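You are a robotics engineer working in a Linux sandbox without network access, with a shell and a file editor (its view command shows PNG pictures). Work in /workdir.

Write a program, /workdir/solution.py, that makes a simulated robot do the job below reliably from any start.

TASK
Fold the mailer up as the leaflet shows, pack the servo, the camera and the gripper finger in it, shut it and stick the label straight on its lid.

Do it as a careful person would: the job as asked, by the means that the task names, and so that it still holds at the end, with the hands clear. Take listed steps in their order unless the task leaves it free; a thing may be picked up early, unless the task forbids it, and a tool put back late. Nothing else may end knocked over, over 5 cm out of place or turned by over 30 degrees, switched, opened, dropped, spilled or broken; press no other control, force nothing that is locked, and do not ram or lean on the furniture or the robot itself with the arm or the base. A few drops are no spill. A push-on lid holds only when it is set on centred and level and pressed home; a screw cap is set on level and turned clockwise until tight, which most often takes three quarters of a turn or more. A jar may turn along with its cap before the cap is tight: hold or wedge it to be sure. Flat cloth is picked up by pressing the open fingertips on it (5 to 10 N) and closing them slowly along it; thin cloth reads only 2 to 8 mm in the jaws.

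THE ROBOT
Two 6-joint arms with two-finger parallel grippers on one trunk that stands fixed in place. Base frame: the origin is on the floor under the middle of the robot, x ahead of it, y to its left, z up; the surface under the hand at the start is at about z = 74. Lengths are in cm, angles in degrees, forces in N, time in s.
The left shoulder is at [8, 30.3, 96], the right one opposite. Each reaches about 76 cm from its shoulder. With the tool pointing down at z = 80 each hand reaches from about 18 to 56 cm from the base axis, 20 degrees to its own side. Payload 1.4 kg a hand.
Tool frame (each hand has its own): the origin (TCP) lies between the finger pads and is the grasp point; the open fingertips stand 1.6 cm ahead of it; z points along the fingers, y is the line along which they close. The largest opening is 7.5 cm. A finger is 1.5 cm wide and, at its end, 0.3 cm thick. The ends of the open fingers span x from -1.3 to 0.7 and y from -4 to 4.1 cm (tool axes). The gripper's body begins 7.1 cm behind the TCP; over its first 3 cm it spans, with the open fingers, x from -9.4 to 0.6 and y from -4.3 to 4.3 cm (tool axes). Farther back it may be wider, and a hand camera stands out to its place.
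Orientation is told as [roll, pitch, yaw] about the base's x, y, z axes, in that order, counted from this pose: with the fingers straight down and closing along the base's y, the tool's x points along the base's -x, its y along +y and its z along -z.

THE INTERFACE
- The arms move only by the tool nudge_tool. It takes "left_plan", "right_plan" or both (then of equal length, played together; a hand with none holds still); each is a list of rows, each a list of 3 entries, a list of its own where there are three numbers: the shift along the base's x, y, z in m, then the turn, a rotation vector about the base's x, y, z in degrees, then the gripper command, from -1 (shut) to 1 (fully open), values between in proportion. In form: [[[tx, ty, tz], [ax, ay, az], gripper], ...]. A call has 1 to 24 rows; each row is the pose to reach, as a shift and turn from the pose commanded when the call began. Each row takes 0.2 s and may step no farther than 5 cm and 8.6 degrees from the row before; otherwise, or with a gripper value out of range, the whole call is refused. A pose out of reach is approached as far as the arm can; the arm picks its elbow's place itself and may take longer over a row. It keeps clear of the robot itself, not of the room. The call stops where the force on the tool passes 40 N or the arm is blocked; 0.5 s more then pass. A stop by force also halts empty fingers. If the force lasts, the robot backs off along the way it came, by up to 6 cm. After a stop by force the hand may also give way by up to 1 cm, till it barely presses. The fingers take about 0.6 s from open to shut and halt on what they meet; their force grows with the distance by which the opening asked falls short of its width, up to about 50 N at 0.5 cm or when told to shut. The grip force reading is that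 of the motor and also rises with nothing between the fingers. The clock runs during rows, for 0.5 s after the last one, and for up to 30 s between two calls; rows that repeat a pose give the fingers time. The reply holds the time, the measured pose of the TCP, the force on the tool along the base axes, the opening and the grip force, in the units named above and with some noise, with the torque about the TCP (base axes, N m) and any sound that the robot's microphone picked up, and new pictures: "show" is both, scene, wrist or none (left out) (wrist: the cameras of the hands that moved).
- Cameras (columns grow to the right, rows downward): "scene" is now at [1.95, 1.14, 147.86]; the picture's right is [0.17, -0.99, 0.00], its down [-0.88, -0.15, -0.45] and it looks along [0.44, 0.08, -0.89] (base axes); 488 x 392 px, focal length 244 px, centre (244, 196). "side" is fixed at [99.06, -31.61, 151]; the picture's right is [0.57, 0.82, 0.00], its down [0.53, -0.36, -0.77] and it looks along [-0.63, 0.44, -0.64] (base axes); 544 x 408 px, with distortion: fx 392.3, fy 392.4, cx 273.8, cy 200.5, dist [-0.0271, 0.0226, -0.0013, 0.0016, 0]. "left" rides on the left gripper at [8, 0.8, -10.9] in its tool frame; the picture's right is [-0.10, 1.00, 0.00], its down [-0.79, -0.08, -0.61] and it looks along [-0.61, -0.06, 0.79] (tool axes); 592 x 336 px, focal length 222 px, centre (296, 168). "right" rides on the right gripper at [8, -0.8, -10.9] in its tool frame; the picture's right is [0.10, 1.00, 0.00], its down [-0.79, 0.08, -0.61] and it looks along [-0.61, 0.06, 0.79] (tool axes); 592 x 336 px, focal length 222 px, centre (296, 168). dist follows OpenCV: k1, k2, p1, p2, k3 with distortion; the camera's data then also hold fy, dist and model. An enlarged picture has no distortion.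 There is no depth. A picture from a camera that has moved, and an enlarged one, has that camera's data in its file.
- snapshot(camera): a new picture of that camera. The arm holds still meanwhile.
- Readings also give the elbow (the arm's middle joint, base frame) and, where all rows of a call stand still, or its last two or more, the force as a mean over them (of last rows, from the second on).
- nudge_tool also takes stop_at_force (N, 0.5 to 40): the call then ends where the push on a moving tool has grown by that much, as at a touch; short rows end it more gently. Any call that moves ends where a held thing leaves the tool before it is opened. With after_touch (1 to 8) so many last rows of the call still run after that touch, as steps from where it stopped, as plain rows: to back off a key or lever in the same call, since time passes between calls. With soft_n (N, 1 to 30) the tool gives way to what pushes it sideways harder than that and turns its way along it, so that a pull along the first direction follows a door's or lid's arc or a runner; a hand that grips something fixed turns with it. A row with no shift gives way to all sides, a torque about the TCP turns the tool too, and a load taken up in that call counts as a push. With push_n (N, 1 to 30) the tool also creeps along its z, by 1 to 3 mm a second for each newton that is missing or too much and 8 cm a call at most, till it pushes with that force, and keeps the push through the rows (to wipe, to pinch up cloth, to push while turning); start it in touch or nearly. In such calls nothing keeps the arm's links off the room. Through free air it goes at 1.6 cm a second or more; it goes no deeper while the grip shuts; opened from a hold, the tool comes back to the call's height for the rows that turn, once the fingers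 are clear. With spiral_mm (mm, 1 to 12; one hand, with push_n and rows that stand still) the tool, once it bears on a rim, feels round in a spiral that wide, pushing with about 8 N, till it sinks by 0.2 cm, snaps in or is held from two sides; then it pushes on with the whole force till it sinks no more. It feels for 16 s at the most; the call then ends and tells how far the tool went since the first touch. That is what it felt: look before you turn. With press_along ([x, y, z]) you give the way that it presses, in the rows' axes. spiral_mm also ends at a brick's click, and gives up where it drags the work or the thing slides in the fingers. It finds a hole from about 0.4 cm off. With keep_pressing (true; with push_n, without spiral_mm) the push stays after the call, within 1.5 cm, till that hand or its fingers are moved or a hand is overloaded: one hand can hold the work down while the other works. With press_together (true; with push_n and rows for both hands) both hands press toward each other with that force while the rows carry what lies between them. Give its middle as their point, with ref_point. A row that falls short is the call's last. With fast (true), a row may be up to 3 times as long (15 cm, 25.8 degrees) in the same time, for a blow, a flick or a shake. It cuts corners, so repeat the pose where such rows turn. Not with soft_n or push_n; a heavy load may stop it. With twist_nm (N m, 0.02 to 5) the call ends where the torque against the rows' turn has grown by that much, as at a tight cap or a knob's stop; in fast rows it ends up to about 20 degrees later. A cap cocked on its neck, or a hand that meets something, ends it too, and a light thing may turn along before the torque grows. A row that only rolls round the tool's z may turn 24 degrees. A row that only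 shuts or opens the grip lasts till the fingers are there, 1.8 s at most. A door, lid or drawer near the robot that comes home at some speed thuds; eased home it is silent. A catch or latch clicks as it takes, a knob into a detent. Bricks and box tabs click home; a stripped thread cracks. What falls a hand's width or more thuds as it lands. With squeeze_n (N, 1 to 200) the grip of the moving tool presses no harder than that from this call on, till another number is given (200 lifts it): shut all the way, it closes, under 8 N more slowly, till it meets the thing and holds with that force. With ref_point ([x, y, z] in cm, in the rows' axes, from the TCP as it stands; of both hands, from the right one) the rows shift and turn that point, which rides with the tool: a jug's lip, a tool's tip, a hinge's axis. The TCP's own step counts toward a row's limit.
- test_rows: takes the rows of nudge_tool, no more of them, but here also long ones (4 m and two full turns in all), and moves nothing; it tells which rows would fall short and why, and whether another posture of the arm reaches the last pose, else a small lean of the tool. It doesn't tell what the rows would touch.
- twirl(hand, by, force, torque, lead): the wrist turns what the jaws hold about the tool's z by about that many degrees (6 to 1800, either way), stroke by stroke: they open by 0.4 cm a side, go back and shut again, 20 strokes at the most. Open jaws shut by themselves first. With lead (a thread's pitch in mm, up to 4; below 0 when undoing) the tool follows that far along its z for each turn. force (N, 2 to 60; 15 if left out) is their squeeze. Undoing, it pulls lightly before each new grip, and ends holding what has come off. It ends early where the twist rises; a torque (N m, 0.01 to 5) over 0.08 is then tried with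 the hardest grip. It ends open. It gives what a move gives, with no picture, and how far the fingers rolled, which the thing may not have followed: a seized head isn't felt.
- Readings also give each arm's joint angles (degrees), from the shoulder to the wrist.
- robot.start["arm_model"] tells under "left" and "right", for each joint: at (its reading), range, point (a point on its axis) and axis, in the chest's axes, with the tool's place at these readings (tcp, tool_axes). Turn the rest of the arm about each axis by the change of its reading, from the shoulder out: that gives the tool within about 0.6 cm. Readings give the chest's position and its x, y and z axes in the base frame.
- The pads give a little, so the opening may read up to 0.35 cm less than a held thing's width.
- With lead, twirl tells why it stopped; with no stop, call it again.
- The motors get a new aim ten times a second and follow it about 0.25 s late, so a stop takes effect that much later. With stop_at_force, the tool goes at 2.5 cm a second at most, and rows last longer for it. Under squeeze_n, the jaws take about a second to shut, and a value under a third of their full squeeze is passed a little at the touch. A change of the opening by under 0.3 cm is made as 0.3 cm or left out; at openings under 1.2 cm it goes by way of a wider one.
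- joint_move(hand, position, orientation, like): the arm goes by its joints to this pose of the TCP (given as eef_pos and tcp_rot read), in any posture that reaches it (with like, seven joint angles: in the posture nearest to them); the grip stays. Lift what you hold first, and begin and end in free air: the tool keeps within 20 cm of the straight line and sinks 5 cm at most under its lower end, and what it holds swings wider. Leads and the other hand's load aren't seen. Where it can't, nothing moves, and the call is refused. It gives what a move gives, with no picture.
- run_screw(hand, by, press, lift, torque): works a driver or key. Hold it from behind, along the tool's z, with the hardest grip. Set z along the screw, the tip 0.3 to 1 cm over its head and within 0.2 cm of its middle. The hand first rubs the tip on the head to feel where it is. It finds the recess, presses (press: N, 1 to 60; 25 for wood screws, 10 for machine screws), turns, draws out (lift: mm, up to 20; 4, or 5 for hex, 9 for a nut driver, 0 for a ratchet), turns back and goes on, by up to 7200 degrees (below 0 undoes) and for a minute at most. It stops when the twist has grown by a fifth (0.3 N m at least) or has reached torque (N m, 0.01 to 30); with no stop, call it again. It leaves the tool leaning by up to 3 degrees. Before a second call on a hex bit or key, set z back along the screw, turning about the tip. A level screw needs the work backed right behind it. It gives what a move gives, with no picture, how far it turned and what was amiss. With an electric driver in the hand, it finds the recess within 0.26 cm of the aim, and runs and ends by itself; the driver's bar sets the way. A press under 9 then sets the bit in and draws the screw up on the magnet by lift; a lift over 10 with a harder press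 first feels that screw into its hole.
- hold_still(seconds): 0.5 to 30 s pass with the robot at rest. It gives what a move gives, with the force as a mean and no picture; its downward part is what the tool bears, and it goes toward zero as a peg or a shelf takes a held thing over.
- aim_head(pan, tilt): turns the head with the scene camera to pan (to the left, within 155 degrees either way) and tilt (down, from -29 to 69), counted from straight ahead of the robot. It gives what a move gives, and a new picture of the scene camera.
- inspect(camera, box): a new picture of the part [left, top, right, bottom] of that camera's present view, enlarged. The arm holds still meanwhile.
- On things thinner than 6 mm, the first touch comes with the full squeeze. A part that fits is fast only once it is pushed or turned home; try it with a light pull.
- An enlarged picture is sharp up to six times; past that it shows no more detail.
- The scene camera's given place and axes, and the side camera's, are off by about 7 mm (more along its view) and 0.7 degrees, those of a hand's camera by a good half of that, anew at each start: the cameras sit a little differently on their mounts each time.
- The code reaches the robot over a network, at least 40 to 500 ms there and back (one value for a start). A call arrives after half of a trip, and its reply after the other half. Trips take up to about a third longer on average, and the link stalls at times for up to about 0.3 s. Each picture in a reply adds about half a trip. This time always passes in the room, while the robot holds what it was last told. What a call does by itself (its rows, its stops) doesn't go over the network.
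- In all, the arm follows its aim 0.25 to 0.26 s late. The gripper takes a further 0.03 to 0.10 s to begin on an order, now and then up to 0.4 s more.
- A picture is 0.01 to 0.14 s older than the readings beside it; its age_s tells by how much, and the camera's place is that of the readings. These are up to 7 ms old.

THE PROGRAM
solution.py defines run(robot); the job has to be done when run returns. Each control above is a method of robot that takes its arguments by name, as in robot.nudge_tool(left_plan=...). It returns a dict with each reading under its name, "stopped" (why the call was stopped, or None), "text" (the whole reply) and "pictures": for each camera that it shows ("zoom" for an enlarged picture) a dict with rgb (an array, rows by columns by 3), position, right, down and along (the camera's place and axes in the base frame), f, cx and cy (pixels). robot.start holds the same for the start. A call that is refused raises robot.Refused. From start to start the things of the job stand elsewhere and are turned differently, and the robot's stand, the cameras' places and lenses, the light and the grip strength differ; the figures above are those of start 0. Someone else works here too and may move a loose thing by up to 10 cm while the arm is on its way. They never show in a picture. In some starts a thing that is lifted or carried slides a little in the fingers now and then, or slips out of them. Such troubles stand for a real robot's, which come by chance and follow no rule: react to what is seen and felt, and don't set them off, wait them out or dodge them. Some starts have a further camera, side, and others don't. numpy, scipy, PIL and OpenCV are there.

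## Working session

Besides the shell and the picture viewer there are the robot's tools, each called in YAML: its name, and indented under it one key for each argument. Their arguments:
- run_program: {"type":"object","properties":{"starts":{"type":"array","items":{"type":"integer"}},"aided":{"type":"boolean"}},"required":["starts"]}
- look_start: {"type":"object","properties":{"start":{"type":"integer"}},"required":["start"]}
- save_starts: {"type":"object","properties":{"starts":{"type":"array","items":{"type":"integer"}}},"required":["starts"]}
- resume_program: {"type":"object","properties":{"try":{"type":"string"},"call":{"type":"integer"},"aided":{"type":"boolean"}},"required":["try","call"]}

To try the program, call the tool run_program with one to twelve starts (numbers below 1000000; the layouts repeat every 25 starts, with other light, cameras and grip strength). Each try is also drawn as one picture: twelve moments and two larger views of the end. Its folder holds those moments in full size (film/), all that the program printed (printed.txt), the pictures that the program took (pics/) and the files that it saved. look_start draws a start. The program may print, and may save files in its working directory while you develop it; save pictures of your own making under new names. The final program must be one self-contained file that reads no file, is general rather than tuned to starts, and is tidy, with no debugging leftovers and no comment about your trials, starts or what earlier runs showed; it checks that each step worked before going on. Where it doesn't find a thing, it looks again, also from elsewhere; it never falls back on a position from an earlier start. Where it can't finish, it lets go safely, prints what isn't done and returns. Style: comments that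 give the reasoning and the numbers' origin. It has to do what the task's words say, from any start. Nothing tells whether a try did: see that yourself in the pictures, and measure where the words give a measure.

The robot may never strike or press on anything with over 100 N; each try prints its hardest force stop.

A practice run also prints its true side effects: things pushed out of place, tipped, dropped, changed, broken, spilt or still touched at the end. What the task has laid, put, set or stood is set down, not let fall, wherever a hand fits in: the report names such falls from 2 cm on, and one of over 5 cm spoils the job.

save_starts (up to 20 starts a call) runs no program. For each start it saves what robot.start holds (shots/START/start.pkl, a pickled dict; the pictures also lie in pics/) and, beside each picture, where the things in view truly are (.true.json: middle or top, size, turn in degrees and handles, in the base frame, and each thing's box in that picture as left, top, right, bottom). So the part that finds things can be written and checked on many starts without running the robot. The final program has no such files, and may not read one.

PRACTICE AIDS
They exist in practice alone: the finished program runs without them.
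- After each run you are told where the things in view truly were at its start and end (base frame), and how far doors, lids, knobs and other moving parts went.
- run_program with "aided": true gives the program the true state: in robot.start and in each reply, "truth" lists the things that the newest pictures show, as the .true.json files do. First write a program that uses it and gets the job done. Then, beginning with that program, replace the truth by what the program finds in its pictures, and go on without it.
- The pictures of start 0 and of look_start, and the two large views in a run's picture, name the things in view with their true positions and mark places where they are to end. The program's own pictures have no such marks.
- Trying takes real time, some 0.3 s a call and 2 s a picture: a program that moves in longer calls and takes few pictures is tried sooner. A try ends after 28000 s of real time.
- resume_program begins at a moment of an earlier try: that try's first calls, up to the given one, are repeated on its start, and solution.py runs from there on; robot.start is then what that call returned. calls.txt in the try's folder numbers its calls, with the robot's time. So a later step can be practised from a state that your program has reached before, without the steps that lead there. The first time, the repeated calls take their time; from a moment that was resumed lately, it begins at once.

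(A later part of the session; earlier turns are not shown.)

```bash
cd /workdir/src; cat p2.py
```

```text
# ---------------------------------------------------------------- the mailer's shape

CARD = 0.28    # its thickness


def box(u0, u1, v0, v1):
    return [(u0, v0), (u1, v0), (u1, v1), (u0, v1)]


def cut_panels():
    """name: (parent, a point on the crease, the crease's axis, outline), measured on the blank."""
    def mirrored(half):
        return half + [(-u, v) for u, v in half[::-1]]

    panels = {
        'floor': (None, None, None, box(-9.83, 9.83, -6.15, 6.15)),
        'front': ('floor', (0, -6.15), (-1, 0),
                  mirrored([(9.49, -6.15), (9.49, -12.97), (1.1, -12.97), (0.78, -12.2), (0.1, -11.87)])),
        'back': ('floor', (0, 6.15), (1, 0), box(-9.49, 9.49, 6.15, 12.95)),
        'lid': ('back', (0, 12.95), (1, 0), box(-8.72, 8.72, 12.95, 24.89)),
        'flap': ('lid', (0, 24.89), (1, 0),
                 mirrored([(8.22, 24.89), (8.22, 28.8), (7.92, 29.93), (7.1, 30.75), (6, 31.05)]))}
    ear = [(9.49, 6.45), (14.9, 6.45), (15.28, 6.85), (15.28, 11.17), (12.75, 12.52), (9.49, 12.78)]
    wing = [(8.72, 13.2), (10, 13.45), (11.3, 14.15), (12.4, 15.05), (13.6, 16.6), (14.6, 18.2),
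            (14.6, 22.15), (8.72, 24.2)]
    inner = [(17.31, 5.9), (24, 5.55), (24, 4.4), (24.25, 4.2), (24.25, 2.2), (24, 2)]
    for hand, s in SIDE.items():
        for name, parent, crease, outline in (
                ('front ear', 'front', 9.49, [(u, -v) for u, v in ear]),
                ('back ear', 'back', 9.49, ear),
                ('wing', 'lid', 8.72, wing),
                ('wall', 'floor', 9.83, box(9.83, 16.64, -6.28, 6.28)),
                ('rim', f'{hand} wall', 16.64, box(16.64, 17.31, -5.9, 5.9)),
                ('inner', f'{hand} rim', 17.31, inner + [(u, -v) for u, v in inner[::-1]])):
            panels[f'{hand} {name}'] = parent, (s * crease, 0), (0, -s), [(s * u, v) for u, v in outline]
    return panels


PANELS = cut_panels()
OUTLINES = [np.array(panel[3], float) for panel in PANELS.values()]


def folded(M, folds):
    """The frames of all panels, for a floor at M and creases bent by `folds`."""
    frames = {}
    for name, (parent, point, axis, _) in PANELS.items():
        frames[name] = M if parent is None else frames[parent]
        if folds.get(name):
            frames[name] = frames[name] @ about(vec(*point, CARD / 2), vec(*axis, 0), folds[name])
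    return np.array(list(frames.values()))


def along_edges(outlines, spacing=0.6):
    """Points along the outlines' longer edges: the outline's number, the point, the edge's way."""
    found = []
    for i, outline in enumerate(outlines):
        for a, b in zip(outline, np.roll(outline, -1, 0)):
            length = norm(b - a)
            if length > 0.9:
                found += [(i, *(a + s * unit(b - a)), 0, *unit(b - a), 0)
                          for s in np.linspace(0.3, length - 0.3, int(length / spacing))]
    found = np.array(found)
    return found[:, 0].astype(int), found[:, 1:4], found[:, 4:]


EDGE_PANEL, EDGE_POINT, EDGE_WAY = along_edges(OUTLINES)


def carried(frames, panel, points):
    return np.einsum('nij,nj->ni', frames[panel, :3, :3], points) + frames[panel, :3, 3]


def raised(outline, z):
    return np.c_[outline, np.full(len(outline), z)]


def paint(image, corners, value=1):
    """Fills a polygon whose corners are given in pixels from the picture's corner."""
    cv2.fillPoly(image, [np.round(np.clip(corners - 0.5, -4000, 4000) * 16).astype(np.int32)], value, shift=4)


# ---------------------------------------------------------------- pictures

class View:
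    """A picture, with colours evened out by the green table top, and its camera's pose."""

    def __init__(self, picture):
        self.given = pose(picture['position'], np.c_[picture['right'], picture['down'], picture['along']])
        self.T, self.f, self.centre = self.given, picture['f'], vec(picture['cx'], picture['cy'])
        rgb = cv2.GaussianBlur(picture['rgb'].astype(np.float32), (0, 0), 0.7) + 4
        red, blue = rgb[..., 0] / rgb[..., 1], rgb[..., 2] / rgb[..., 1]
        top = (red < 0.92) & (red > 0.72) & (blue < 0.97) & (blue > 0.76) & (rgb[..., 1] > 50)
        # In neutral light the top has 0.83 of its green in red and 0.86 in blue; card 1.2 and 0.75.
        known = top.mean() > 0.02
        self.red = red * (0.83 / np.median(red[top]) if known else 1)
        self.blue = blue * (0.86 / np.median(blue[top]) if known else 1)
        self.light = rgb[..., 1] / (np.median(rgb[..., 1][top]) if known else 130)

    def project(self, points, T=None):
        seen = apply(inv(self.T if T is None else T), points)
        return seen[..., :2] / np.maximum(seen[..., 2:], 1) * self.f + self.centre

    def on_level(self, pixels, z):
        """Where the rays through these pixels meet the level z."""
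        rays = np.insert((pixels - self.centre) / self.f, 2, 1, axis=-1) @ self.T[:3, :3].T
        return self.T[:3, 3] + rays * (z - self.T[2, 3]) / np.minimum(rays[..., 2:], -0.05)

    def sample(self, image, pixels, order=1):
        return map_coordinates(image, [pixels[..., 1] - 0.5, pixels[..., 0] - 0.5], order=order, cval=np.nan)

    def colours(self, pixels=None):
        """Masks by colour; bounds lie midway between the colours, grey being (1, 1)."""
        red, blue, light = (c if pixels is None else self.sample(c, pixels)
                            for c in (self.red, self.blue, self.light))
        grey = (red > 0.92) & (red < 1.12) & (blue > 0.9)
        return {'seen': ~np.isnan(red),
                'table': (red < 0.92) & (red > 0.7) & (blue < 0.96) & (light > 0.4),
                'card': (red > 1.1) & (red < 1.55) & (blue < 0.88) & (blue > 0.55) & (light > 0.15),
                'yellow': (red > 1) & (red < 1.45) & (blue < 0.55) & (light > 0.5),
                'orange': (red > 1.55) & (light > 0.25),
                'silver': grey & (light > 0.6),
                'white': grey & (light > 1.05),
                'dark': light < 0.55}

    def from_above(self, chart):
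        return self.colours(self.project(chart.points()))

    def silhouette(self, frames):
        shape = np.zeros(self.red.shape, np.uint8)
        for T, outline in zip(frames, OUTLINES):
            for z in (0, CARD):
                paint(shape, self.project(apply(T, raised(outline, z))))
        return shape.astype(np.float32)

    def fingertip(self, guess):
        """The apex of a dark finger that rises from below within 16 pixels of the guess."""
        u, v = np.round(guess).astype(int) - 16
        window = self.light[v:v + 40, u:u + 33]
        behind, finger = np.median(window[:5]), np.percentile(window[-10:], 15)
        if behind < 1.8 * finger:
            return None
        parts = cv2.connectedComponents((window < (behind + finger) / 2).astype(np.uint8))[1]
        rows, columns = np.nonzero(parts == np.bincount(parts[-1][parts[-1] > 0], minlength=2).argmax())
        top = rows.min()
        pointed = top >= 3 and (rows < top + 4).sum() <= 30
        return vec(u + columns[rows < top + 3].mean() + 0.5, v + top) if pointed else None

    def card_edges(self, frames, reach):
        """Where the mailer's outline passes from card to table, within `reach` pixels.

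        Gives the panel and the point on it, the pixel found and the outline's normal there.
        """
        shape = self.silhouette(frames)
        low, high, ahead = (self.project(carried(frames, EDGE_PANEL, EDGE_POINT + d))
                            for d in (0, CARD * Z, 0.05 * EDGE_WAY))
        normal = (ahead - low)[:, ::-1] * [-1, 1]
        normal /= np.linalg.norm(normal, axis=1)[:, None] + 1e-9
        mid = (low + high) / 2
        margin = 3 + np.abs(((high - low) * normal).sum(1))[:, None] / 2
        normal[self.sample(shape, mid + margin * normal) > 0.5] *= -1
        upper = ((high - low) * normal).sum(1) > 0
        pixel = np.where(upper[:, None], high, low)
        outer = (self.sample(shape, pixel - 3 * normal) > 0.5)
        for d in (2, 3.5, 5):
            outer &= self.sample(shape, pixel + d * normal) < 0.5
        which = np.flatnonzero(outer)
        steps = np.arange(-reach - 3, reach + 3.01, 0.5)
        line = pixel[which, None] + steps[:, None] * normal[which, None]
        colour = self.colours(line)
        # A crossing has card 3 px on its inner side and table 3 px on its outer side.
        crossing = colour['card'][:, :-12] & colour['table'][:, 12:]
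        green = 1 / (1 + self.sample(self.red, line))
        found, offset = [], []
        for i in np.flatnonzero(crossing.any(1)):
            ks = np.flatnonzero(crossing[i])
            run = min(np.split(ks, np.flatnonzero(np.diff(ks) > 1) + 1), key=lambda r: abs(steps[r + 6].mean()))
            k = run[len(run) // 2]
            ramp = green[i, k:k + 13]
            found.append(which[i])
            offset.append(steps[k] + 0.5 * (np.clip((ramp[-1] - ramp) / (ramp[-1] - ramp[0]), 0, 1).sum() - 0.5))
        point = EDGE_POINT[found] + CARD * Z * upper[found, None]
        return EDGE_PANEL[found], point, pixel[found] + np.array(offset)[:, None] * normal[found], normal[found]

    def edge_errors(self, edges, frames, T=None):
        panel, point, pixel, normal = edges
        return ((self.project(carried(frames, panel, point), T) - pixel) * normal).sum(1)


class Chart:
    """A level grid in the base frame; its columns run along x and its rows along y."""

    def __init__(self, low, high, cell, z=TABLE):
        self.low, self.cell, self.z = np.array(low, float), cell, z
        self.shape = tuple(np.round((np.array(high) - self.low) / cell).astype(int)[::-1])

    def points(self):
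        rows, columns = np.indices(self.shape)
        return np.dstack([*np.moveaxis(self.point(np.dstack([columns, rows]) + 0.5), 2, 0),
                          np.full(self.shape, self.z)])

    def point(self, pixel):
        return self.low + np.array(pixel) * self.cell

    def pixel(self, point):
        return (np.array(point)[..., :2] - self.low) / self.cell

    def at(self, image, point):
        pixel = np.clip(self.pixel(point).astype(int), 0, np.array(self.shape[::-1]) - 1)
        return image[pixel[..., 1], pixel[..., 0]]


def stamp(outlines, yaw, cell, half, smear=(0, 0)):
    """Outlines turned by yaw, drawn about the middle of a square of 2 * half + 1 cells."""
    image = np.zeros((2 * half + 1,) * 2, np.uint8)
    for share in np.linspace(0, 1, 1 + int(norm(smear) / cell)):
        for outline in outlines:
            paint(image, (np.array(outline) @ turn(Z, yaw)[:2, :2].T + share * np.array(smear)) / cell + half + 0.5)
    return image.astype(np.float32)


def grown(image, cells):
    return cv2.dilate(image, cv2.getStructuringElement(cv2.MORPH_ELLIPSE, (2 * cells + 1,) * 2))


def overlap(mask, template):
    """At each cell, the share of the template that falls on the mask when centred there."""
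    return cv2.filter2D(mask.astype(np.float32), -1, template / template.sum(), borderType=cv2.BORDER_CONSTANT)


def best_match(chart, yaws, score_at):
    """The best score over all cells and yaws, and the frame that has it."""
    best = -np.inf, None
    for yaw in yaws:
        _, score, _, cell = cv2.minMaxLoc(score_at(yaw))
        if score > best[0]:
            best = score, flat(*chart.point(np.array(cell) + 0.5), yaw)
    return best


def spot_mailer(view, M, folds, turns, reach):
    """The mailer to about a centimetre, within `reach` of M: card in its outline, table around it."""
    outlines = [(apply(inv(M), view.on_level(view.project(apply(T, raised(outline, CARD))), TABLE)))[:, :2]
                for T, outline in zip(folded(M, folds), OUTLINES)]
    chart = Chart(M[:2, 3] - reach - 35, M[:2, 3] + reach + 35, 0.7)
    colour = view.from_above(chart)
    too_far = np.abs(chart.points() - M[:3, 3])[..., :2].max(2) > reach

    def score_at(yaw):
        inside = stamp(outlines, yaw, chart.cell, 60)
        return (overlap(colour['card'], inside) - 2 * overlap(colour['table'], inside)
                + overlap(colour['table'], grown(inside, 3) - inside) - too_far)

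    return best_match(chart, place(M)[2] + np.array(turns), score_at)


def likeliest_folds(views, M, folds, loose):
    """Scans each loose crease (name: lowest, highest) for the angle whose outline fits best.

    Where card hides behind card several angles fit alike: then the expected one stays.
    """
    folds = dict(folds)
    weights = []
    for view in views:
        colour = view.colours()
        area = (norm(view.T[:3, 3] - M[:3, 3]) / view.f) ** 2    # of a pixel, in square cm
        weights.append(area * (colour['card'].astype(np.float32) - colour['table']))
    for name, (low, high) in loose.items():
        def score(angle):
            frames = folded(M, {**folds, name: angle})
            covered = sum((v.silhouette(frames) * w).sum() for v, w in zip(views, weights))
            return covered - 0.04 * abs(angle - folds.get(name, 0))

        folds[name] = max([folds.get(name, 0), *range(low, high + 1, 5)], key=score)
    return folds


def fit_mailer(views, M, folds, loose=(), reaches=(12, 6, 3, 2.5)):
    """Fits the floor's place, and the creases named in `loose`, to the outline.

    Gives the frame, all creases and the number of outline points that agree to a pixel.
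    """
    spread = vec(1.5, 1.5, 5, *[3] * len(loose))

    def state(x):
        bends = {name: folds.get(name, 0) + more for name, more in zip(loose, x[3:])}
        return flat(*(place(M) + x[:3])), {**folds, **bends}

    def errors(x):
        frames = folded(*state(x))
        return np.concatenate([v.edge_errors(e, frames) for v, e in zip(views, edges)] + [x / spread])

    x = np.zeros(len(spread))
    for reach in reaches:
        edges = [view.card_edges(folded(*state(x)), reach) for view in views]
        x = least_squares(errors, x, loss='cauchy', f_scale=max(0.6, reach / 4), x_scale=spread,
                          max_nfev=12).x
    return *state(x), int((np.abs(errors(x)[:-len(x)]) < 1).sum())


def nudged(x):
    return pose(x[:3], from_rotvec(x[3:]))


def fit_robot(models, scene, shots, M):
    """Fits the arms, the cameras' mounts and the blank to pictures of the flat blank.

    shots holds (hand, joint angles, tool pose as read, opening, view). The open fingertips
    in these pictures tie each hand's camera to its tool. Gives the arms, the mounts, the
    blank and, for each picture, the number of outline points that agree.
    """
    # How far each may be off: six joints, the arm's foot and the camera, for each hand; then
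    # the scene camera and the blank. These are the stated errors of readings and mounts.
    spread = vec(*([1.2, 1.2, 1.2, 2.5, 2.5, 4] + [0.7] * 3 + [0.4] * 9) * 2, *[0.7] * 6, 3, 3, 5, 0.05)
    views = [scene] + [shot[-1] for shot in shots]
    unbend = [inv(models[hand].forward(q)) for hand, q, *_ in shots]
    tips = []
    for hand, _, read, gap, view in shots:
        for s in (-1, 1):
            apex = apply(read, [0.51, s * (gap / 2 + 0.2), 1.49])    # the corner that the camera sees
            pixel = view.fingertip(view.project(apex, view.given))
            if pixel is not None:
                tips.append((hand, view, apex, pixel))

    def state(x):
        chain, mount = {}, {'scene': nudged(x[36:42])}
        for hand, y in zip(HANDS, x[:36].reshape(2, 18)):
            foot = pose(models[hand].point[0])
            chain[hand], mount[hand] = models[hand].bent(y[:6], foot @ nudged(y[6:12]) @ inv(foot)), nudged(y[12:])
        tools = [chain[hand].forward(q) @ back for (hand, q, *_), back in zip(shots, unbend)]
        cameras = [scene.given @ mount['scene']]
        cameras += [fix @ view.given @ mount[hand] for fix, (hand, *_, view) in zip(tools, shots)]
        return chain, mount, flat(*(place(M) + x[42:45]), TABLE + x[45]), cameras, tools

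    def errors(x):
        _, mount, blank, cameras, tools = state(x)
        frames = folded(blank, {})
        outline = [v.edge_errors(e, frames, T) for v, e, T in zip(views, edges, cameras)]
        fingers = [1.5 * (view.project(apex, view.given @ mount[hand]) - pixel) for hand, view, apex, pixel in tips]
        # The tool is read to within some millimetres.
        shifts = [apply(fix, shot[2][:3, 3]) - shot[2][:3, 3] for fix, shot in zip(tools, shots)]
        # A picture's points err together, so that the known spreads weigh as much as 9 of them.
        return outline + fingers + shifts + [3 * x / spread]

    x = np.zeros(len(spread))
    for reach in (36, 24, 12, 6, 3):
        blank, cameras = state(x)[2:4]
        for view, T in zip(views, cameras):
            view.T = T
        edges = [view.card_edges(folded(blank, {}), reach) for view in views]
        x = least_squares(lambda y: np.concatenate(errors(y)), x, x_scale=spread, loss='soft_l1',
                          f_scale=max(0.7, reach / 6), max_nfev=8).x
    return *state(x)[:3], [int((np.abs(e) < 2).sum()) for e in errors(x)[:len(views)]]


# ---------------------------------------------------------------- the spares and the label

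def disc(x, y, radius):
    return [(x + radius * cos(a), y + radius * sin(a)) for a in range(0, 360, 30)]


# Each spare lies 1.8 high, with x along its length. All is measured in pictures from above:
# its outline, its colours, the marks on its top, and the place and width at which to grip it.
SPARE_HEIGHT = 1.8
SPARES = {
    'servo': dict(outline=[box(-1.95, 1.95, -2.1, 1.2), box(-2.7, 2.7, 0.2, 0.5), box(0.7, 1.3, 1.2, 2)],
                  colours=('dark', 'yellow'), mark=('yellow', [box(-1.5, 1.5, -2, 0.3)]),
                  grip=(-0.9, -0.45), width=3.3),
    'camera': dict(outline=[box(-3.25, 3.25, -1.55, 1.55)],
                   colours=('silver',), mark=('dark', [disc(-2.05, 0, 0.7), disc(2.05, 0, 0.7)]),
                   grip=(0, 0), width=3.1),
    'gripper finger': dict(outline=[[(-4, -1.2), (4, -1.4), (4, -0.7), (-1.7, 1.45), (-4, 1.45)]],
                           colours=('orange',), mark=('orange', [box(-3.9, -1.7, -1.1, 1.35)]),
                           grip=(-2.85, 0.1), width=2.65)}
SURE, LIKELY = 2.9, 2.2                # scores of spot_spare; a spare in plain sight gets 3.4
LABEL_LEVEL = TABLE + 7.5
LABEL = box(-3, 3, -4, 4)             # its free end, at -y, overhangs the feeder
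FEEDER = box(-6, 6, -1.7, 10.2)       # in the label's frame


def spot_spare(view, name, low, high):
    """A spare's frame and its score, from 0 to about 4: a coarse search, then a fine one."""
    spare = SPARES[name]
    yaws = range(0, 360, 12)
    for cell in (0.3, 0.1):
        chart = Chart(low, high, cell, TABLE + SPARE_HEIGHT)
        colour = view.from_above(chart)
        ground = colour['table'] | colour['card']
        own = np.any([colour[c] for c in spare['colours']], 0)
        # Seen from above at the level of its top, its sides stretch toward the camera.
        camera = view.T[:3, 3] - vec(*(np.add(low, high) / 2), TABLE)
        smear = camera[:2] / camera[2] * SPARE_HEIGHT

        def score_at(yaw):
            half = int(7.5 / cell)
            top, whole = (stamp(spare['outline'], yaw, cell, half, s) for s in ((0, 0), smear))
            return (overlap(own, top) + overlap(colour[spare['mark'][0]], stamp(spare['mark'][1], yaw, cell, half))
                    - overlap(ground, whole) + 2 * overlap(ground, grown(whole, round(0.6 / cell)) - whole))

        score, frame = best_match(chart, yaws, score_at)
        low, high, yaws = frame[:2, 3] - 8, frame[:2, 3] + 8, place(frame)[2] + np.r_[-14:15:2, 166:195:2]
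    return score, frame


def spot_label(view, low, high):
    """The label's frame on its feeder, to half a centimetre, and its score, from 0 to about 2."""
    chart = Chart(low, high, 0.4, LABEL_LEVEL)
    colour = view.from_above(chart)

    def score_at(yaw):
        label, feeder = (stamp([outline], yaw, chart.cell, 32) for outline in (LABEL, FEEDER))
        return overlap(colour['white'], label) + overlap(colour['dark'] | ~colour['white'] & ~colour['table']
                                                         & ~colour['card'] & colour['seen'], feeder * (1 - label))

    score, frame = best_match(chart, range(0, 360, 6), score_at)
    return score, pose([0, 0, LABEL_LEVEL - TABLE]) @ frame


def fit_label(view, frame, rise):
    """Fits a label's frame to its bright edge; its height may be off by about `rise`.

    Also gives the share of its edge that agrees to 1.5 pixels.
    """
    _, point, way = along_edges([np.array(LABEL, float)], 0.3)
    spread = vec(1, 1, 8, rise)

    def state(x):
        return flat(*(place(frame) + x[:3]), frame[2, 3] + x[3])

    def errors(x):
        return np.r_[((view.project(apply(state(x), point)) - edge) * normal).sum(1)[clear], x / spread]

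    x = np.zeros(4)
    bright = np.nan_to_num(view.light * np.minimum(view.blue, 1))
    for reach in (0.9, 0.5, 0.3):
        pixel, ahead, outside = (view.project(apply(state(x), point + d))
                                 for d in (0, 0.05 * way, reach * np.cross(way, Z)))
        normal = (ahead - pixel)[:, ::-1] * [-1, 1]
        normal /= np.linalg.norm(normal, axis=1)[:, None]
        steps = np.linspace(-1, 1, 41)
        line = pixel[:, None] + steps[:, None] * (outside - pixel)[:, None]
        profile = np.nan_to_num(view.sample(bright, line))
        fall = np.clip(profile[:, :-1] - profile[:, 1:], 0, None) ** 3
        clear = profile[:, :20].max(1) > 1.25 * profile[:, 20:].min(1)
        edge = ((line[:, 1:] + line[:, :-1]) / 2 * fall[..., None]).sum(1) / (fall.sum(1)[:, None] + 1e-12)
        x = least_squares(errors, x, loss='cauchy', f_scale=4 * reach, x_scale=spread).x
    return state(x), (np.abs(errors(x)[:-4]) < 1.5).sum() / len(point)
```

```bash
cd /workdir/src; cat p3.py p4.py
```

```text
# ---------------------------------------------------------------- looking and keeping clear

ROOM = Chart((0, -80), (100, 80), 0.5)
AHEAD = flat(39, 0, -90)     # the mailer's frame when it lies straight before the robot
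PLATE = 15.5                 # the robot's own base plate reaches this far ahead, and this high
TALL = 40


def hand_points(gap):
    """Points on a hand's fingers, body, camera and wrist, in the tool's frame."""
    points = [(x, s * (gap / 2 + np.interp(z, [-7.1, 1.6], [1.8, 0.3])), z)
              for s in (-1, 1) for z in np.arange(1.6, -7.1, -1)
              for x in np.linspace(np.interp(z, [-4.5, -3.4, 1.6], [-9.4, -5, -0.6]), 0.65, 5)]
    points += itertools.product(np.linspace(-9.4, 0.6, 5), (-4.3, 0, 4.3), (-7.1, -10.1))
    points += itertools.product((6.3, 10.3), (-2.9, 2.9), (-10.5, -14.5))
    points += itertools.product((-7.9, -0.9), (-3.5, 3.5), (-15, -20))
    return np.array(points)


def footprint(frame, outlines, margin=0):
    """The cells of ROOM under outlines that are given in `frame`."""
    image = np.zeros(ROOM.shape, np.uint8)
    for outline in outlines:
        paint(image, ROOM.pixel(apply(frame, raised(outline, 0))))
    return grown(image, round(margin / ROOM.cell)) > 0


class Bench:
    """The robot at its table: where things are, and where a hand may go."""

    def __init__(self, robot):
        self.arms = Arms(robot)
        self.mount = {camera: np.eye(4) for camera in HANDS + ('scene',)}
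        self.overview = None             # the scene camera's last whole picture
        self.M, self.folds = None, {}    # the mailer's frame and how far its creases are bent
        self.spares = {}                 # the frames of the spares
        self.label = None                # the label's frame on its feeder
        self.edge = None                 # x of the table's front edge
        self.fixtures = np.zeros(ROOM.shape)

    def at(self, *arguments, **more):
        return aim(self.M, *arguments, **more)

    def go(self, **paths):
        return self.arms.go(**paths)

    def both(self, make, waypoints, **how):
        waypoints = list(waypoints)
        return self.go(**{h: [make(h, *w) for w in waypoints] for h in HANDS}, **how)

    def park(self, *hands, gap=0):
        """Out of the scene camera's sight of the table."""
        self.go(**{h: aim(AHEAD, [SIDE[h] * 38, -13, 29], lean(h, 6, 0, 10), gap) for h in hands or HANDS},
                step=4.5, swing=8)

    def view(self, camera, picture):
        view = View(picture)
        view.T = view.given @ self.mount[camera]
        if camera in HANDS:
            view.T = self.arms.correction(camera) @ view.T
        return view

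    def snap(self, camera):
        return self.view(camera, self.arms.call('snapshot', camera=camera)['pictures'][camera])

    def turn_head(self, pan, tilt):
        self.overview = self.view('scene', self.arms.call('aim_head', pan=pan, tilt=tilt)['pictures']['scene'])

    def zoom(self, points, margin):
        """An enlarged picture of the scene camera with `margin` cm around these points."""
        view, points = self.overview, np.atleast_2d(points)
        pixels = view.project(points, view.given @ self.mount['scene'])
        size = np.array(view.red.shape[::-1])
        spare = margin * view.f / norm(points.mean(0) - view.T[:3, 3])
        low, high = pixels.min(0) - spare, pixels.max(0) + spare
        span = size * np.clip(((high - low) / size).max(), 1 / 6, 1)
        corner = np.clip((low + high - span) / 2, 0, size - span)
        box_in_view = np.r_[corner, corner + span].astype(int).tolist()
        return self.view('scene', self.arms.call('inspect', camera='scene', box=box_in_view)['pictures']['zoom'])

    def mailer_view(self):
        return self.zoom(carried(folded(self.M, self.folds), EDGE_PANEL, EDGE_POINT), 7)

    def look(self, loose=None, hands=()):
        """Measures the mailer's place and the creases in `loose` (name: lowest, highest angle).

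        Tells whether the mailer lies elsewhere than was thought.
        """
        loose = loose or {}
        views = [self.mailer_view()] + [self.snap(h) for h in hands]
        seeds = [self.M]
        score, rough = spot_mailer(views[0], self.M, self.folds, range(-32, 33, 4), 13)
        if score > 0.5 and max(np.divide(apart(rough, self.M), (1.2, 5))) > 1:
            seeds.append(rough)
        fits = [fit_mailer(views[:1], M, likeliest_folds(views, M, self.folds, loose), loose) for M in seeds]
        M, folds, count = max(fits, key=lambda fit: fit[2])
        moved = count >= 20 and max(np.divide(apart(M, self.M), (0.7, 3))) > 1
        if count >= 20:
            self.M, self.folds = M, folds
        return moved

    def approach(self, make, loose=None, **how):
        """Goes to the hovering aims that `make` gives, and follows if the mailer was moved meanwhile."""
        for _ in range(3):
            self.go(**make(), **how)
            if not self.look(loose):
                return

    def find_blank(self):
        """Looks for the flat blank, turning the head if it is not in plain sight."""
        for pan, tilt in ((0, 62), (-20, 58), (20, 58)):
            self.turn_head(pan, tilt)
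            score, self.M = spot_mailer(self.overview, flat(45, 0, 0), {}, range(0, 360, 4), 35)
            if score > 1:
                view = self.mailer_view()
                self.M, _, count = fit_mailer([view], self.M, {}, reaches=(16, 8, 4, 2.5))
                if count >= 40:
                    return view
        raise Failed('the mailer is not to be seen')

    def calibrate(self):
        """Learns where hands and cameras truly are from pictures of the flat blank."""
        # Five poses near those of the work that differ in every joint: u, v, z, out, near, roll.
        poses = ((20, -6, 16, 0, 0, 25), (18, 0, 13, 14, 0, 90), (23, 6, 19, -8, 15, 105),
                 (15, -3, 14, 25, 28, 35), (23, 0, 20, -8, 0, 60))
        self.park(gap=7.5)
        self.find_blank()
        # The hands keep to the blank's side of the table, but clear of the leaflet and the feeder.
        station = flat(39, np.clip(self.M[1, 3], -4, 4), -90)
        shots = []
        for u, v, z, *attitude in poses:
            reply = self.go(**{h: aim(station, [SIDE[h] * u, v, z], lean(h, *attitude), 7.5) for h in HANDS},
                            step=4.5, swing=8, hold=1, options=dict(show='wrist'))
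            shots += [(h, self.arms.angles(h), self.arms.read(h), self.arms.gap(h), View(reply['pictures'][h]))
                      for h in HANDS]
        before = self.M
        self.park()
        scene = self.find_blank()
        if max(np.divide(apart(before, self.M), (0.4, 1.5))) > 1:
            raise Failed('the mailer was moved while the cameras measured it')
        chains, mount, M, counts = fit_robot(self.arms.model, scene, shots, self.M)
        if min(sum(counts[1::2]), sum(counts[2::2])) < 150:
            raise Failed('the hands\' cameras do not agree on the mailer\'s outline')
        self.arms.chain, self.mount, self.M = chains, mount, flat(*place(M))
        self.overview.T = self.overview.given @ mount['scene']
        for h in HANDS:
            self.arms.aim[h] = Aim(self.arms.true(h), 0)

    def find_spare(self, name, around=None):
        """Looks for a spare with the scene camera, then with the left hand's from several places."""
        areas = [(around - 14, around + 14)] if around is not None else []
        areas += [(vec(16, y - 32), vec(68, y + 32)) for y in (31, -10)]
        found = []
        for low, high in areas:
            found.append(spot_spare(self.zoom(raised([low, high], TABLE), 0), name, low, high))
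            if found[-1][0] > SURE:
                break
        for y in (40, 15, -10) if max(score for score, _ in found) <= SURE else ():
            self.go(left=aim(flat(42, y, -90), [0, 0, 27], lean('left', 0, -8), 0), step=4.5, swing=8)
            found.append(spot_spare(self.snap('left'), name, (16, y - 25), (68, y + 25)))
            if found[-1][0] > SURE:
                break
        score, frame = max(found, key=lambda f: f[0])
        if score < LIKELY:
            raise Failed(f'the {name} is not to be seen')
        self.spares[name] = frame

    def find_label(self):
        for attempt in range(3):
            score, frame = spot_label(self.snap('scene'), (15, -70), (80, 20))
            if score > 1.3:
                self.label, share = fit_label(self.zoom(frame[:3, 3], 10), frame, 0.003)
                if share > 0.5:
                    return
            self.park('right')
            self.turn_head(-12 * (attempt + 1), 62)
        raise Failed('the label is not to be seen')

    def survey(self):
        """Finds the spares, the label, the table's front edge and all that stands fixed on it."""
        view = self.overview
        colour = view.from_above(ROOM)
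        table = cv2.morphologyEx(colour['table'].astype(np.uint8), cv2.MORPH_OPEN, np.ones((5, 5)))
        self.edge = np.percentile([row.argmax() for row in table if row.any()], 30) * ROOM.cell
        other = ~colour['table'] & ~footprint(self.M, OUTLINES, 1.5)
        for name in SPARES:
            self.find_spare(name)
            other &= ~footprint(self.spares[name], [disc(0, 0, 6.5)])
        self.find_label()
        feeder = np.vstack([apply(self.label, raised(FEEDER, z)) for z in (0, TABLE - LABEL_LEVEL)])
        hidden = view.on_level(view.project(feeder), TABLE)[:, :2].astype(np.float32)
        other &= ~footprint(np.eye(4), [cv2.convexHull(hidden)[:, 0]], 2.5)
        other[:, :int((self.edge + 2) / ROOM.cell)] = False
        self.fixtures = TALL * cv2.morphologyEx(other.astype(np.uint8), cv2.MORPH_OPEN, np.ones((7, 7))).astype(float)
        self.fixtures[:, :int(PLATE / ROOM.cell)] = PLATE

    def heights(self, margin, spares=SPARES, mailer=True):
        """How high things stand over each cell of ROOM, each thing widened by `margin`."""
        heights = np.maximum(self.fixtures, (LABEL_LEVEL - TABLE) * footprint(self.label, [FEEDER, LABEL]))
        for name in spares:
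            heights = np.maximum(heights, SPARE_HEIGHT * footprint(self.spares[name], SPARES[name]['outline']))
        for T, outline in zip(folded(self.M, self.folds), OUTLINES) if mailer else ():
            top = apply(T, raised(outline, 0))[:, 2].max() - TABLE
            if top > 1:
                heights = np.maximum(heights, top * footprint(T, [outline]))
        return grown(heights, round(margin / ROOM.cell))

    def reaches(self, hand, goal):
        """Whether the arm gets there from its usual posture with 6 degrees left in each joint."""
        chain = self.arms.chain[hand]
        start = aim(AHEAD, [SIDE[hand] * 22, 0, 10], lean(hand, 0, 10), 0).T
        q = chain.at
        for share in (0, 0.35, 0.7, 1):
            q, reached = chain.solve(between(start, goal.T, share), q, 25 if share == 1 else 5)
        return reached and np.abs(q[:, None] - chain.range).min() > 6

    def fits(self, hand, goals, heights):
        """Whether the hand is clear of all things at these aims, and reaches them."""
        for goal in goals:
            points = apply(goal.T, hand_points(goal.gap))
            under = ROOM.at(heights, points)
            if (points[:, 2] - TABLE < np.where(under > 0, under + 0.3, -0.3)).any():
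                return False
        return all(self.reaches(hand, goal) for goal in goals)


# ---------------------------------------------------------------- handling the spares

# Where each spare is packed: its u, and the ways to hold it as (turned about, lean, v of the
# fingertips). With these leans the wide side of the fingers just passes the back wall and
# their straight side the front wall.
BERTHS = {'servo': (-4.8, [(about_face, n, v) for n, v in ((22, -1.2), (29, -0.2), (16, -2)) for about_face in (0, 180)]),
          'camera': (0.6, [(about_face, n, v) for n, v in ((22, -1.2), (29, -0.2), (16, -2)) for about_face in (0, 180)]),
          'gripper finger': (5.2, [(0, 20, -1.6), (0, 15, -2), (180, 37, 1.7)])}
GRIP_LEVEL = 0.45    # of the fingertips over what the spare lies on


def grip_frame(name, frame, about_face):
    """A frame at the place to grip a spare, with v along its length."""
    return frame @ flat(*SPARES[name]['grip'], about_face - 90, 0)


def over(frame, near, gap, z=0, v=0, push=0):
    """The left hand z above the grip at `frame`."""
    return aim(frame, [0, v, GRIP_LEVEL + z], lean('left', 0, near), gap, [0, 0, -push])


class Carrier(Bench):
    """Takes up spares with the left hand and sets them down."""

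    held = None

    def grips(self, name, frame, ways):
        """Those of the ways (turned about, lean, ...) in which the hand gets at a spare at `frame`."""
        heights = self.heights(0.5, set(self.spares) - {name})
        gap = SPARES[name]['width'] + 3.2
        for way in ways:
            G = grip_frame(name, frame, way[0])
            if self.fits('left', [over(G, way[1], gap), over(G, way[1], gap, 7)], heights):
                yield way

    def packing_grip(self, name, frame):
        return next(self.grips(name, frame, BERTHS[name][1]), None)

    def take(self, name, way):
        """Grips a spare and lifts it 3.5 cm; False if it has been moved so far that the way may not fit."""
        about_face, near = way[:2]
        width = SPARES[name]['width']
        G = grip_frame(name, self.spares[name], about_face)
        self.go(left=[over(G, near, width + 3.2, 13), over(G, near, width + 3.2, 7)], step=4.5, swing=8, hold=1)
        was = self.spares[name]
        score, seen = spot_spare(self.snap('left'), name, was[:2, 3] - 9, was[:2, 3] + 9)
        if score < LIKELY or apart(seen, was)[0] > 2:
            self.go(left=over(G, near, 0, 13))
            self.park('left')
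            self.find_spare(name, was[:2, 3])
            if score >= LIKELY or apart(self.spares[name], was)[0] > 1:
                return False
            self.go(left=[over(G, near, width + 3.2, 13), over(G, near, width + 3.2, 7)], step=4.5, swing=8)
        elif score > SURE:
            # The hand's own camera tells the place better, the scene camera the direction.
            self.spares[name] = flat(*place(seen)[:2], place(was)[2])
            G = grip_frame(name, self.spares[name], about_face)
        self.go(left=over(G, near, width + 3.2, 2.5))
        self.go(left=over(G, near, width + 3.2), step=1, trim=0.8)
        self.go(left=over(G, near, 0), hold=2, trim=0.3, options=dict(squeeze_n=30))
        if not 1.2 < self.arms.gap('left') < width + 1.3:
            raise Failed(f'the fingers missed the {name}')
        self.held = name
        self.carry(over(G, near, 0, 3.5), step=1.5)
        return True

    def carry(self, path, **how):
        self.go(left=path, carrying=True, **how)
        if self.arms.gap('left') < 1.2:
            raise Dropped(f'the {self.held} slipped out')

    def set_down(self, G, near):
        """Lowers what is held till it bears on the ground, lets go and rises."""
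        self.carry(over(G, near, 0, 1.5), step=2)
        self.carry(over(G, near, 0, 0, push=2), step=0.5, trim=0.8, hold=1)
        gap = self.arms.gap('left') + 1.1
        self.go(left=over(G, near, gap), hold=2, trim=0.01, options=dict(squeeze_n=200))
        self.held = None
        self.go(left=over(G, near, gap, 3), step=1.5)
        return gap

    def set_aside(self, name, keep_out):
        """Moves a spare to the nearest free place outside `keep_out` where it can be taken for packing."""
        taken = (self.heights(1.5, set(self.spares) - {name}) > 0) | keep_out | footprint(self.M, OUTLINES, 2)
        others = [frame[:3, 3] for other, frame in self.spares.items() if other != name]
        spots = [flat(x, y, yaw) for x in np.arange(max(self.edge + 6, 31), 60, 2) for y in range(12, 62, 2)
                 for yaw in (0, 30, -30)]
        spots = [F for F in spots if min(norm(F[:3, 3] - p) for p in others) > 8
                 and not ROOM.at(taken, apply(F, raised(np.vstack(SPARES[name]['outline'] + [[(0, 0)]]), 0))).any()]
        spots.sort(key=lambda F: apart(F, self.spares[name])[0] + 0.2 * abs(place(F)[2]) + 0.5 * abs(F[0, 3] - 42))
        ways = [(about_face, near) for near in (20, 8, -5, 33, -17, -27, 41) for about_face in (0, 180)]
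        for way in self.grips(name, self.spares[name], ways):
            for spot in spots[:60]:
                spot = spot @ flat(0, 0, way[0], 0)
                if any(self.grips(name, spot, [way])) and self.packing_grip(name, spot):
                    if self.take(name, way):
                        G = grip_frame(name, spot, way[0])
                        self.carry(over(G, way[1], 0, 3.5), swing=8)
                        gap = self.set_down(G, way[1])
                        self.spares[name] = spot
                        self.go(left=over(G, way[1], gap, 12), step=4.5)
                    return
        raise Failed(f'there is no way to move the {name} aside')


# ---------------------------------------------------------------- laying the blank straight

HUB = vec(0, 4.5, 0)    # the blank needs the least room when it turns about this point


class Dragger(Carrier):
    """Slides the flat blank under two pressing fingertips to where both hands can fold it."""

    work = None

    def choose_work_place(self):
        """Straight before the robot, as far aside as the feeder and the leaflet demand.

        The finger that lifts the front wall needs 15.5 cm of table before the floor's middle,
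        and the hands reach 31 cm to each side when they lift the inner walls.
        """
        blocked = self.heights(0.5, (), mailer=False) > 0

        def cost(W):
            room = footprint(W, OUTLINES + [box(-31, 31, -2, 10), box(-27.5, 27.5, -14, 10)])
            return (room & blocked)[:, int(self.edge / ROOM.cell):].sum() + abs(W[1, 3] - np.clip(self.M[1, 3], -2, 2))

        self.work = min((flat(max(38.5, self.edge + 15.5), y, -90) for y in range(-4, 12)), key=cost)

    def route(self):
        """Frames from the blank to the work place, by the detour that passes things best."""
        blocked = self.heights(1.5, (), mailer=False) > 0
        spares = [footprint(frame, SPARES[name]['outline'], 1.5) for name, frame in self.spares.items()]
        start, end = apply(self.M, HUB), apply(self.work, HUB)
        twist = wrap(place(self.work)[2] - place(self.M)[2])
        routes = []
        for angle in [twist] + [twist - 360 * np.sign(twist)] * (abs(twist) > 110):
            for detour in itertools.product(range(-9, 10, 3), range(-15, 16, 3), [0]):
                count = int(max(abs(angle) / 5, (norm(end - start) + 2 * norm(detour)) / 2, 2))
                frames = []
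                for share in np.linspace(0, 1, count + 1):
                    hub = start + share * (end - start) + np.array(detour) * min(1, 4 * share, 4 - 4 * share)
                    frames.append(flat(*hub[:2], place(self.M)[2] + share * angle) @ pose(-HUB))
                points = np.vstack([apply(F, EDGE_POINT[::2]) for F in frames[1:]])
                hubs = np.array([apply(F, HUB)[0] for F in frames])
                # The hub must stay well on the table and within the hands' reach.
                stray = np.clip(self.edge + 12 - hubs, 0, None).max() + np.clip(hubs - 54, 0, None).max()
                cost = (3 * ROOM.at(blocked, points).sum() + 12 * sum(ROOM.at(s, points).any() for s in spares)
                        + 20 * stray + 1.5 * norm(detour) + abs(angle) / 6)
                routes.append((cost, frames))
        return min(routes, key=lambda route: route[0])[1]

    def pressing(self, hand, frame, point, z=0, push=(0, 0, 0)):
        """Shut fingertips on a point of the blank, leaning toward the shoulder as the distance asks."""
        spot = apply(frame, point)
        away = spot[:2] - self.arms.chain[hand].point[0, :2]
        radial = flat(*spot[:2], heading(away) - 90)
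        tilt = np.clip(12 + 2.4 * (norm(away) - 46), 12, 39)
        return aim(radial, [0, 0, CARD + z], lean(hand, 0, tilt), 0, radial[:3, :3].T @ push)

    def holds(self, frames, heights):
        """Two points on the card, far apart, that the hands can follow through these frames."""
        middle = frames[len(frames) // 2]
        card = grown((~footprint(middle, OUTLINES, 0.5)).astype(np.uint8), 4) == 0
        hub = apply(middle, HUB)
        options = itertools.product((0, 4, 8), (13, 11, 9.5), (0, 20, -20, 40, -40))
        for pull, half, slant in sorted(options, key=lambda o: o[0] - 2 * o[1] + abs(o[2]) / 8):
            centre = hub + pull * unit(vec(36, 0, TABLE) - hub + 1e-3 * U)
            spots = {h: centre + SIDE[h] * half * vec(sin(slant), -cos(slant), 0) for h in HANDS}
            points = {h: apply(inv(middle), spot) for h, spot in spots.items()}
            goals = {h: [self.pressing(h, F, points[h]) for F in (frames[0], middle, frames[-1])] for h in HANDS}
            gaps = [cdist(apply(a.T, hand_points(0)), apply(b.T, hand_points(0))).min() for a, b in zip(*goals.values())]
            if (all(ROOM.at(card, spot) for spot in spots.values()) and min(gaps) > 4
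                    and all(goal.T[0, 3] > self.edge + 2 for h in HANDS for goal in goals[h])
                    and all(self.fits(h, goals[h], heights) for h in HANDS)):
                return points
        return None

    def stroke(self, route):
        """Drags the blank along the route, by up to 70 degrees."""
        heights = self.heights(1, mailer=False)
        count = max(i for i in range(len(route)) if abs(wrap(place(route[1])[2] - place(route[0])[2])) * i <= 70)
        while (points := self.holds(route[:count + 1], heights)) is None:
            count = int(count * 0.7)
            if not count:
                raise Failed('the hands find no hold on the blank')
        self.go(**{h: [self.pressing(h, self.M, points[h], z) for z in (13, 3)] for h in HANDS}, step=4.5, swing=8)
        before = self.M
        if not (self.look() and apart(before, self.M)[0] > 2):
            # 4 N on each finger grip the card; its drag on the table is about 0.6 of that.
            self.go(**{h: self.pressing(h, route[0], points[h], 0, -4 * Z) for h in HANDS}, step=0.8)
            paths = {h: [self.pressing(h, F, p, 0, 2.4 * unit(apply(F, p) - apply(last, p) + 1e-6) - 4 * Z)
                         for last, F in zip(route, route[1:count + 1])] for h, p in points.items()}
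            self.go(**paths, step=2.4, ramp=5, hold=1)
            self.M = route[count]
        self.go(**{h: [self.pressing(h, self.M, points[h], z) for z in (0.3, 11)] for h in HANDS}, step=4, ramp=5)

    def lay_straight(self):
        self.choose_work_place()
        zone = footprint(self.work, OUTLINES + [box(-29, 29, -2, 4)], 1.5)
        for _ in range(14):
            # What is left then is made up when both hands hold the blank by its inner walls.
            there = max(np.divide(apart(self.M, self.work), (3, 8))) < 1
            route = [self.M] if there else self.route()
            swept = np.any([zone] + [footprint(F, OUTLINES, 1) for F in route], 0)
            in_way = [n for n, F in self.spares.items() if (footprint(F, SPARES[n]['outline']) & swept).any()]
            if in_way:
                self.set_aside(max(in_way, key=lambda n: self.spares[n][1, 3]), swept)
            elif there:
                return
            else:
                self.stroke(route)
                self.look()
        raise Failed('the blank does not come to the work place')
```

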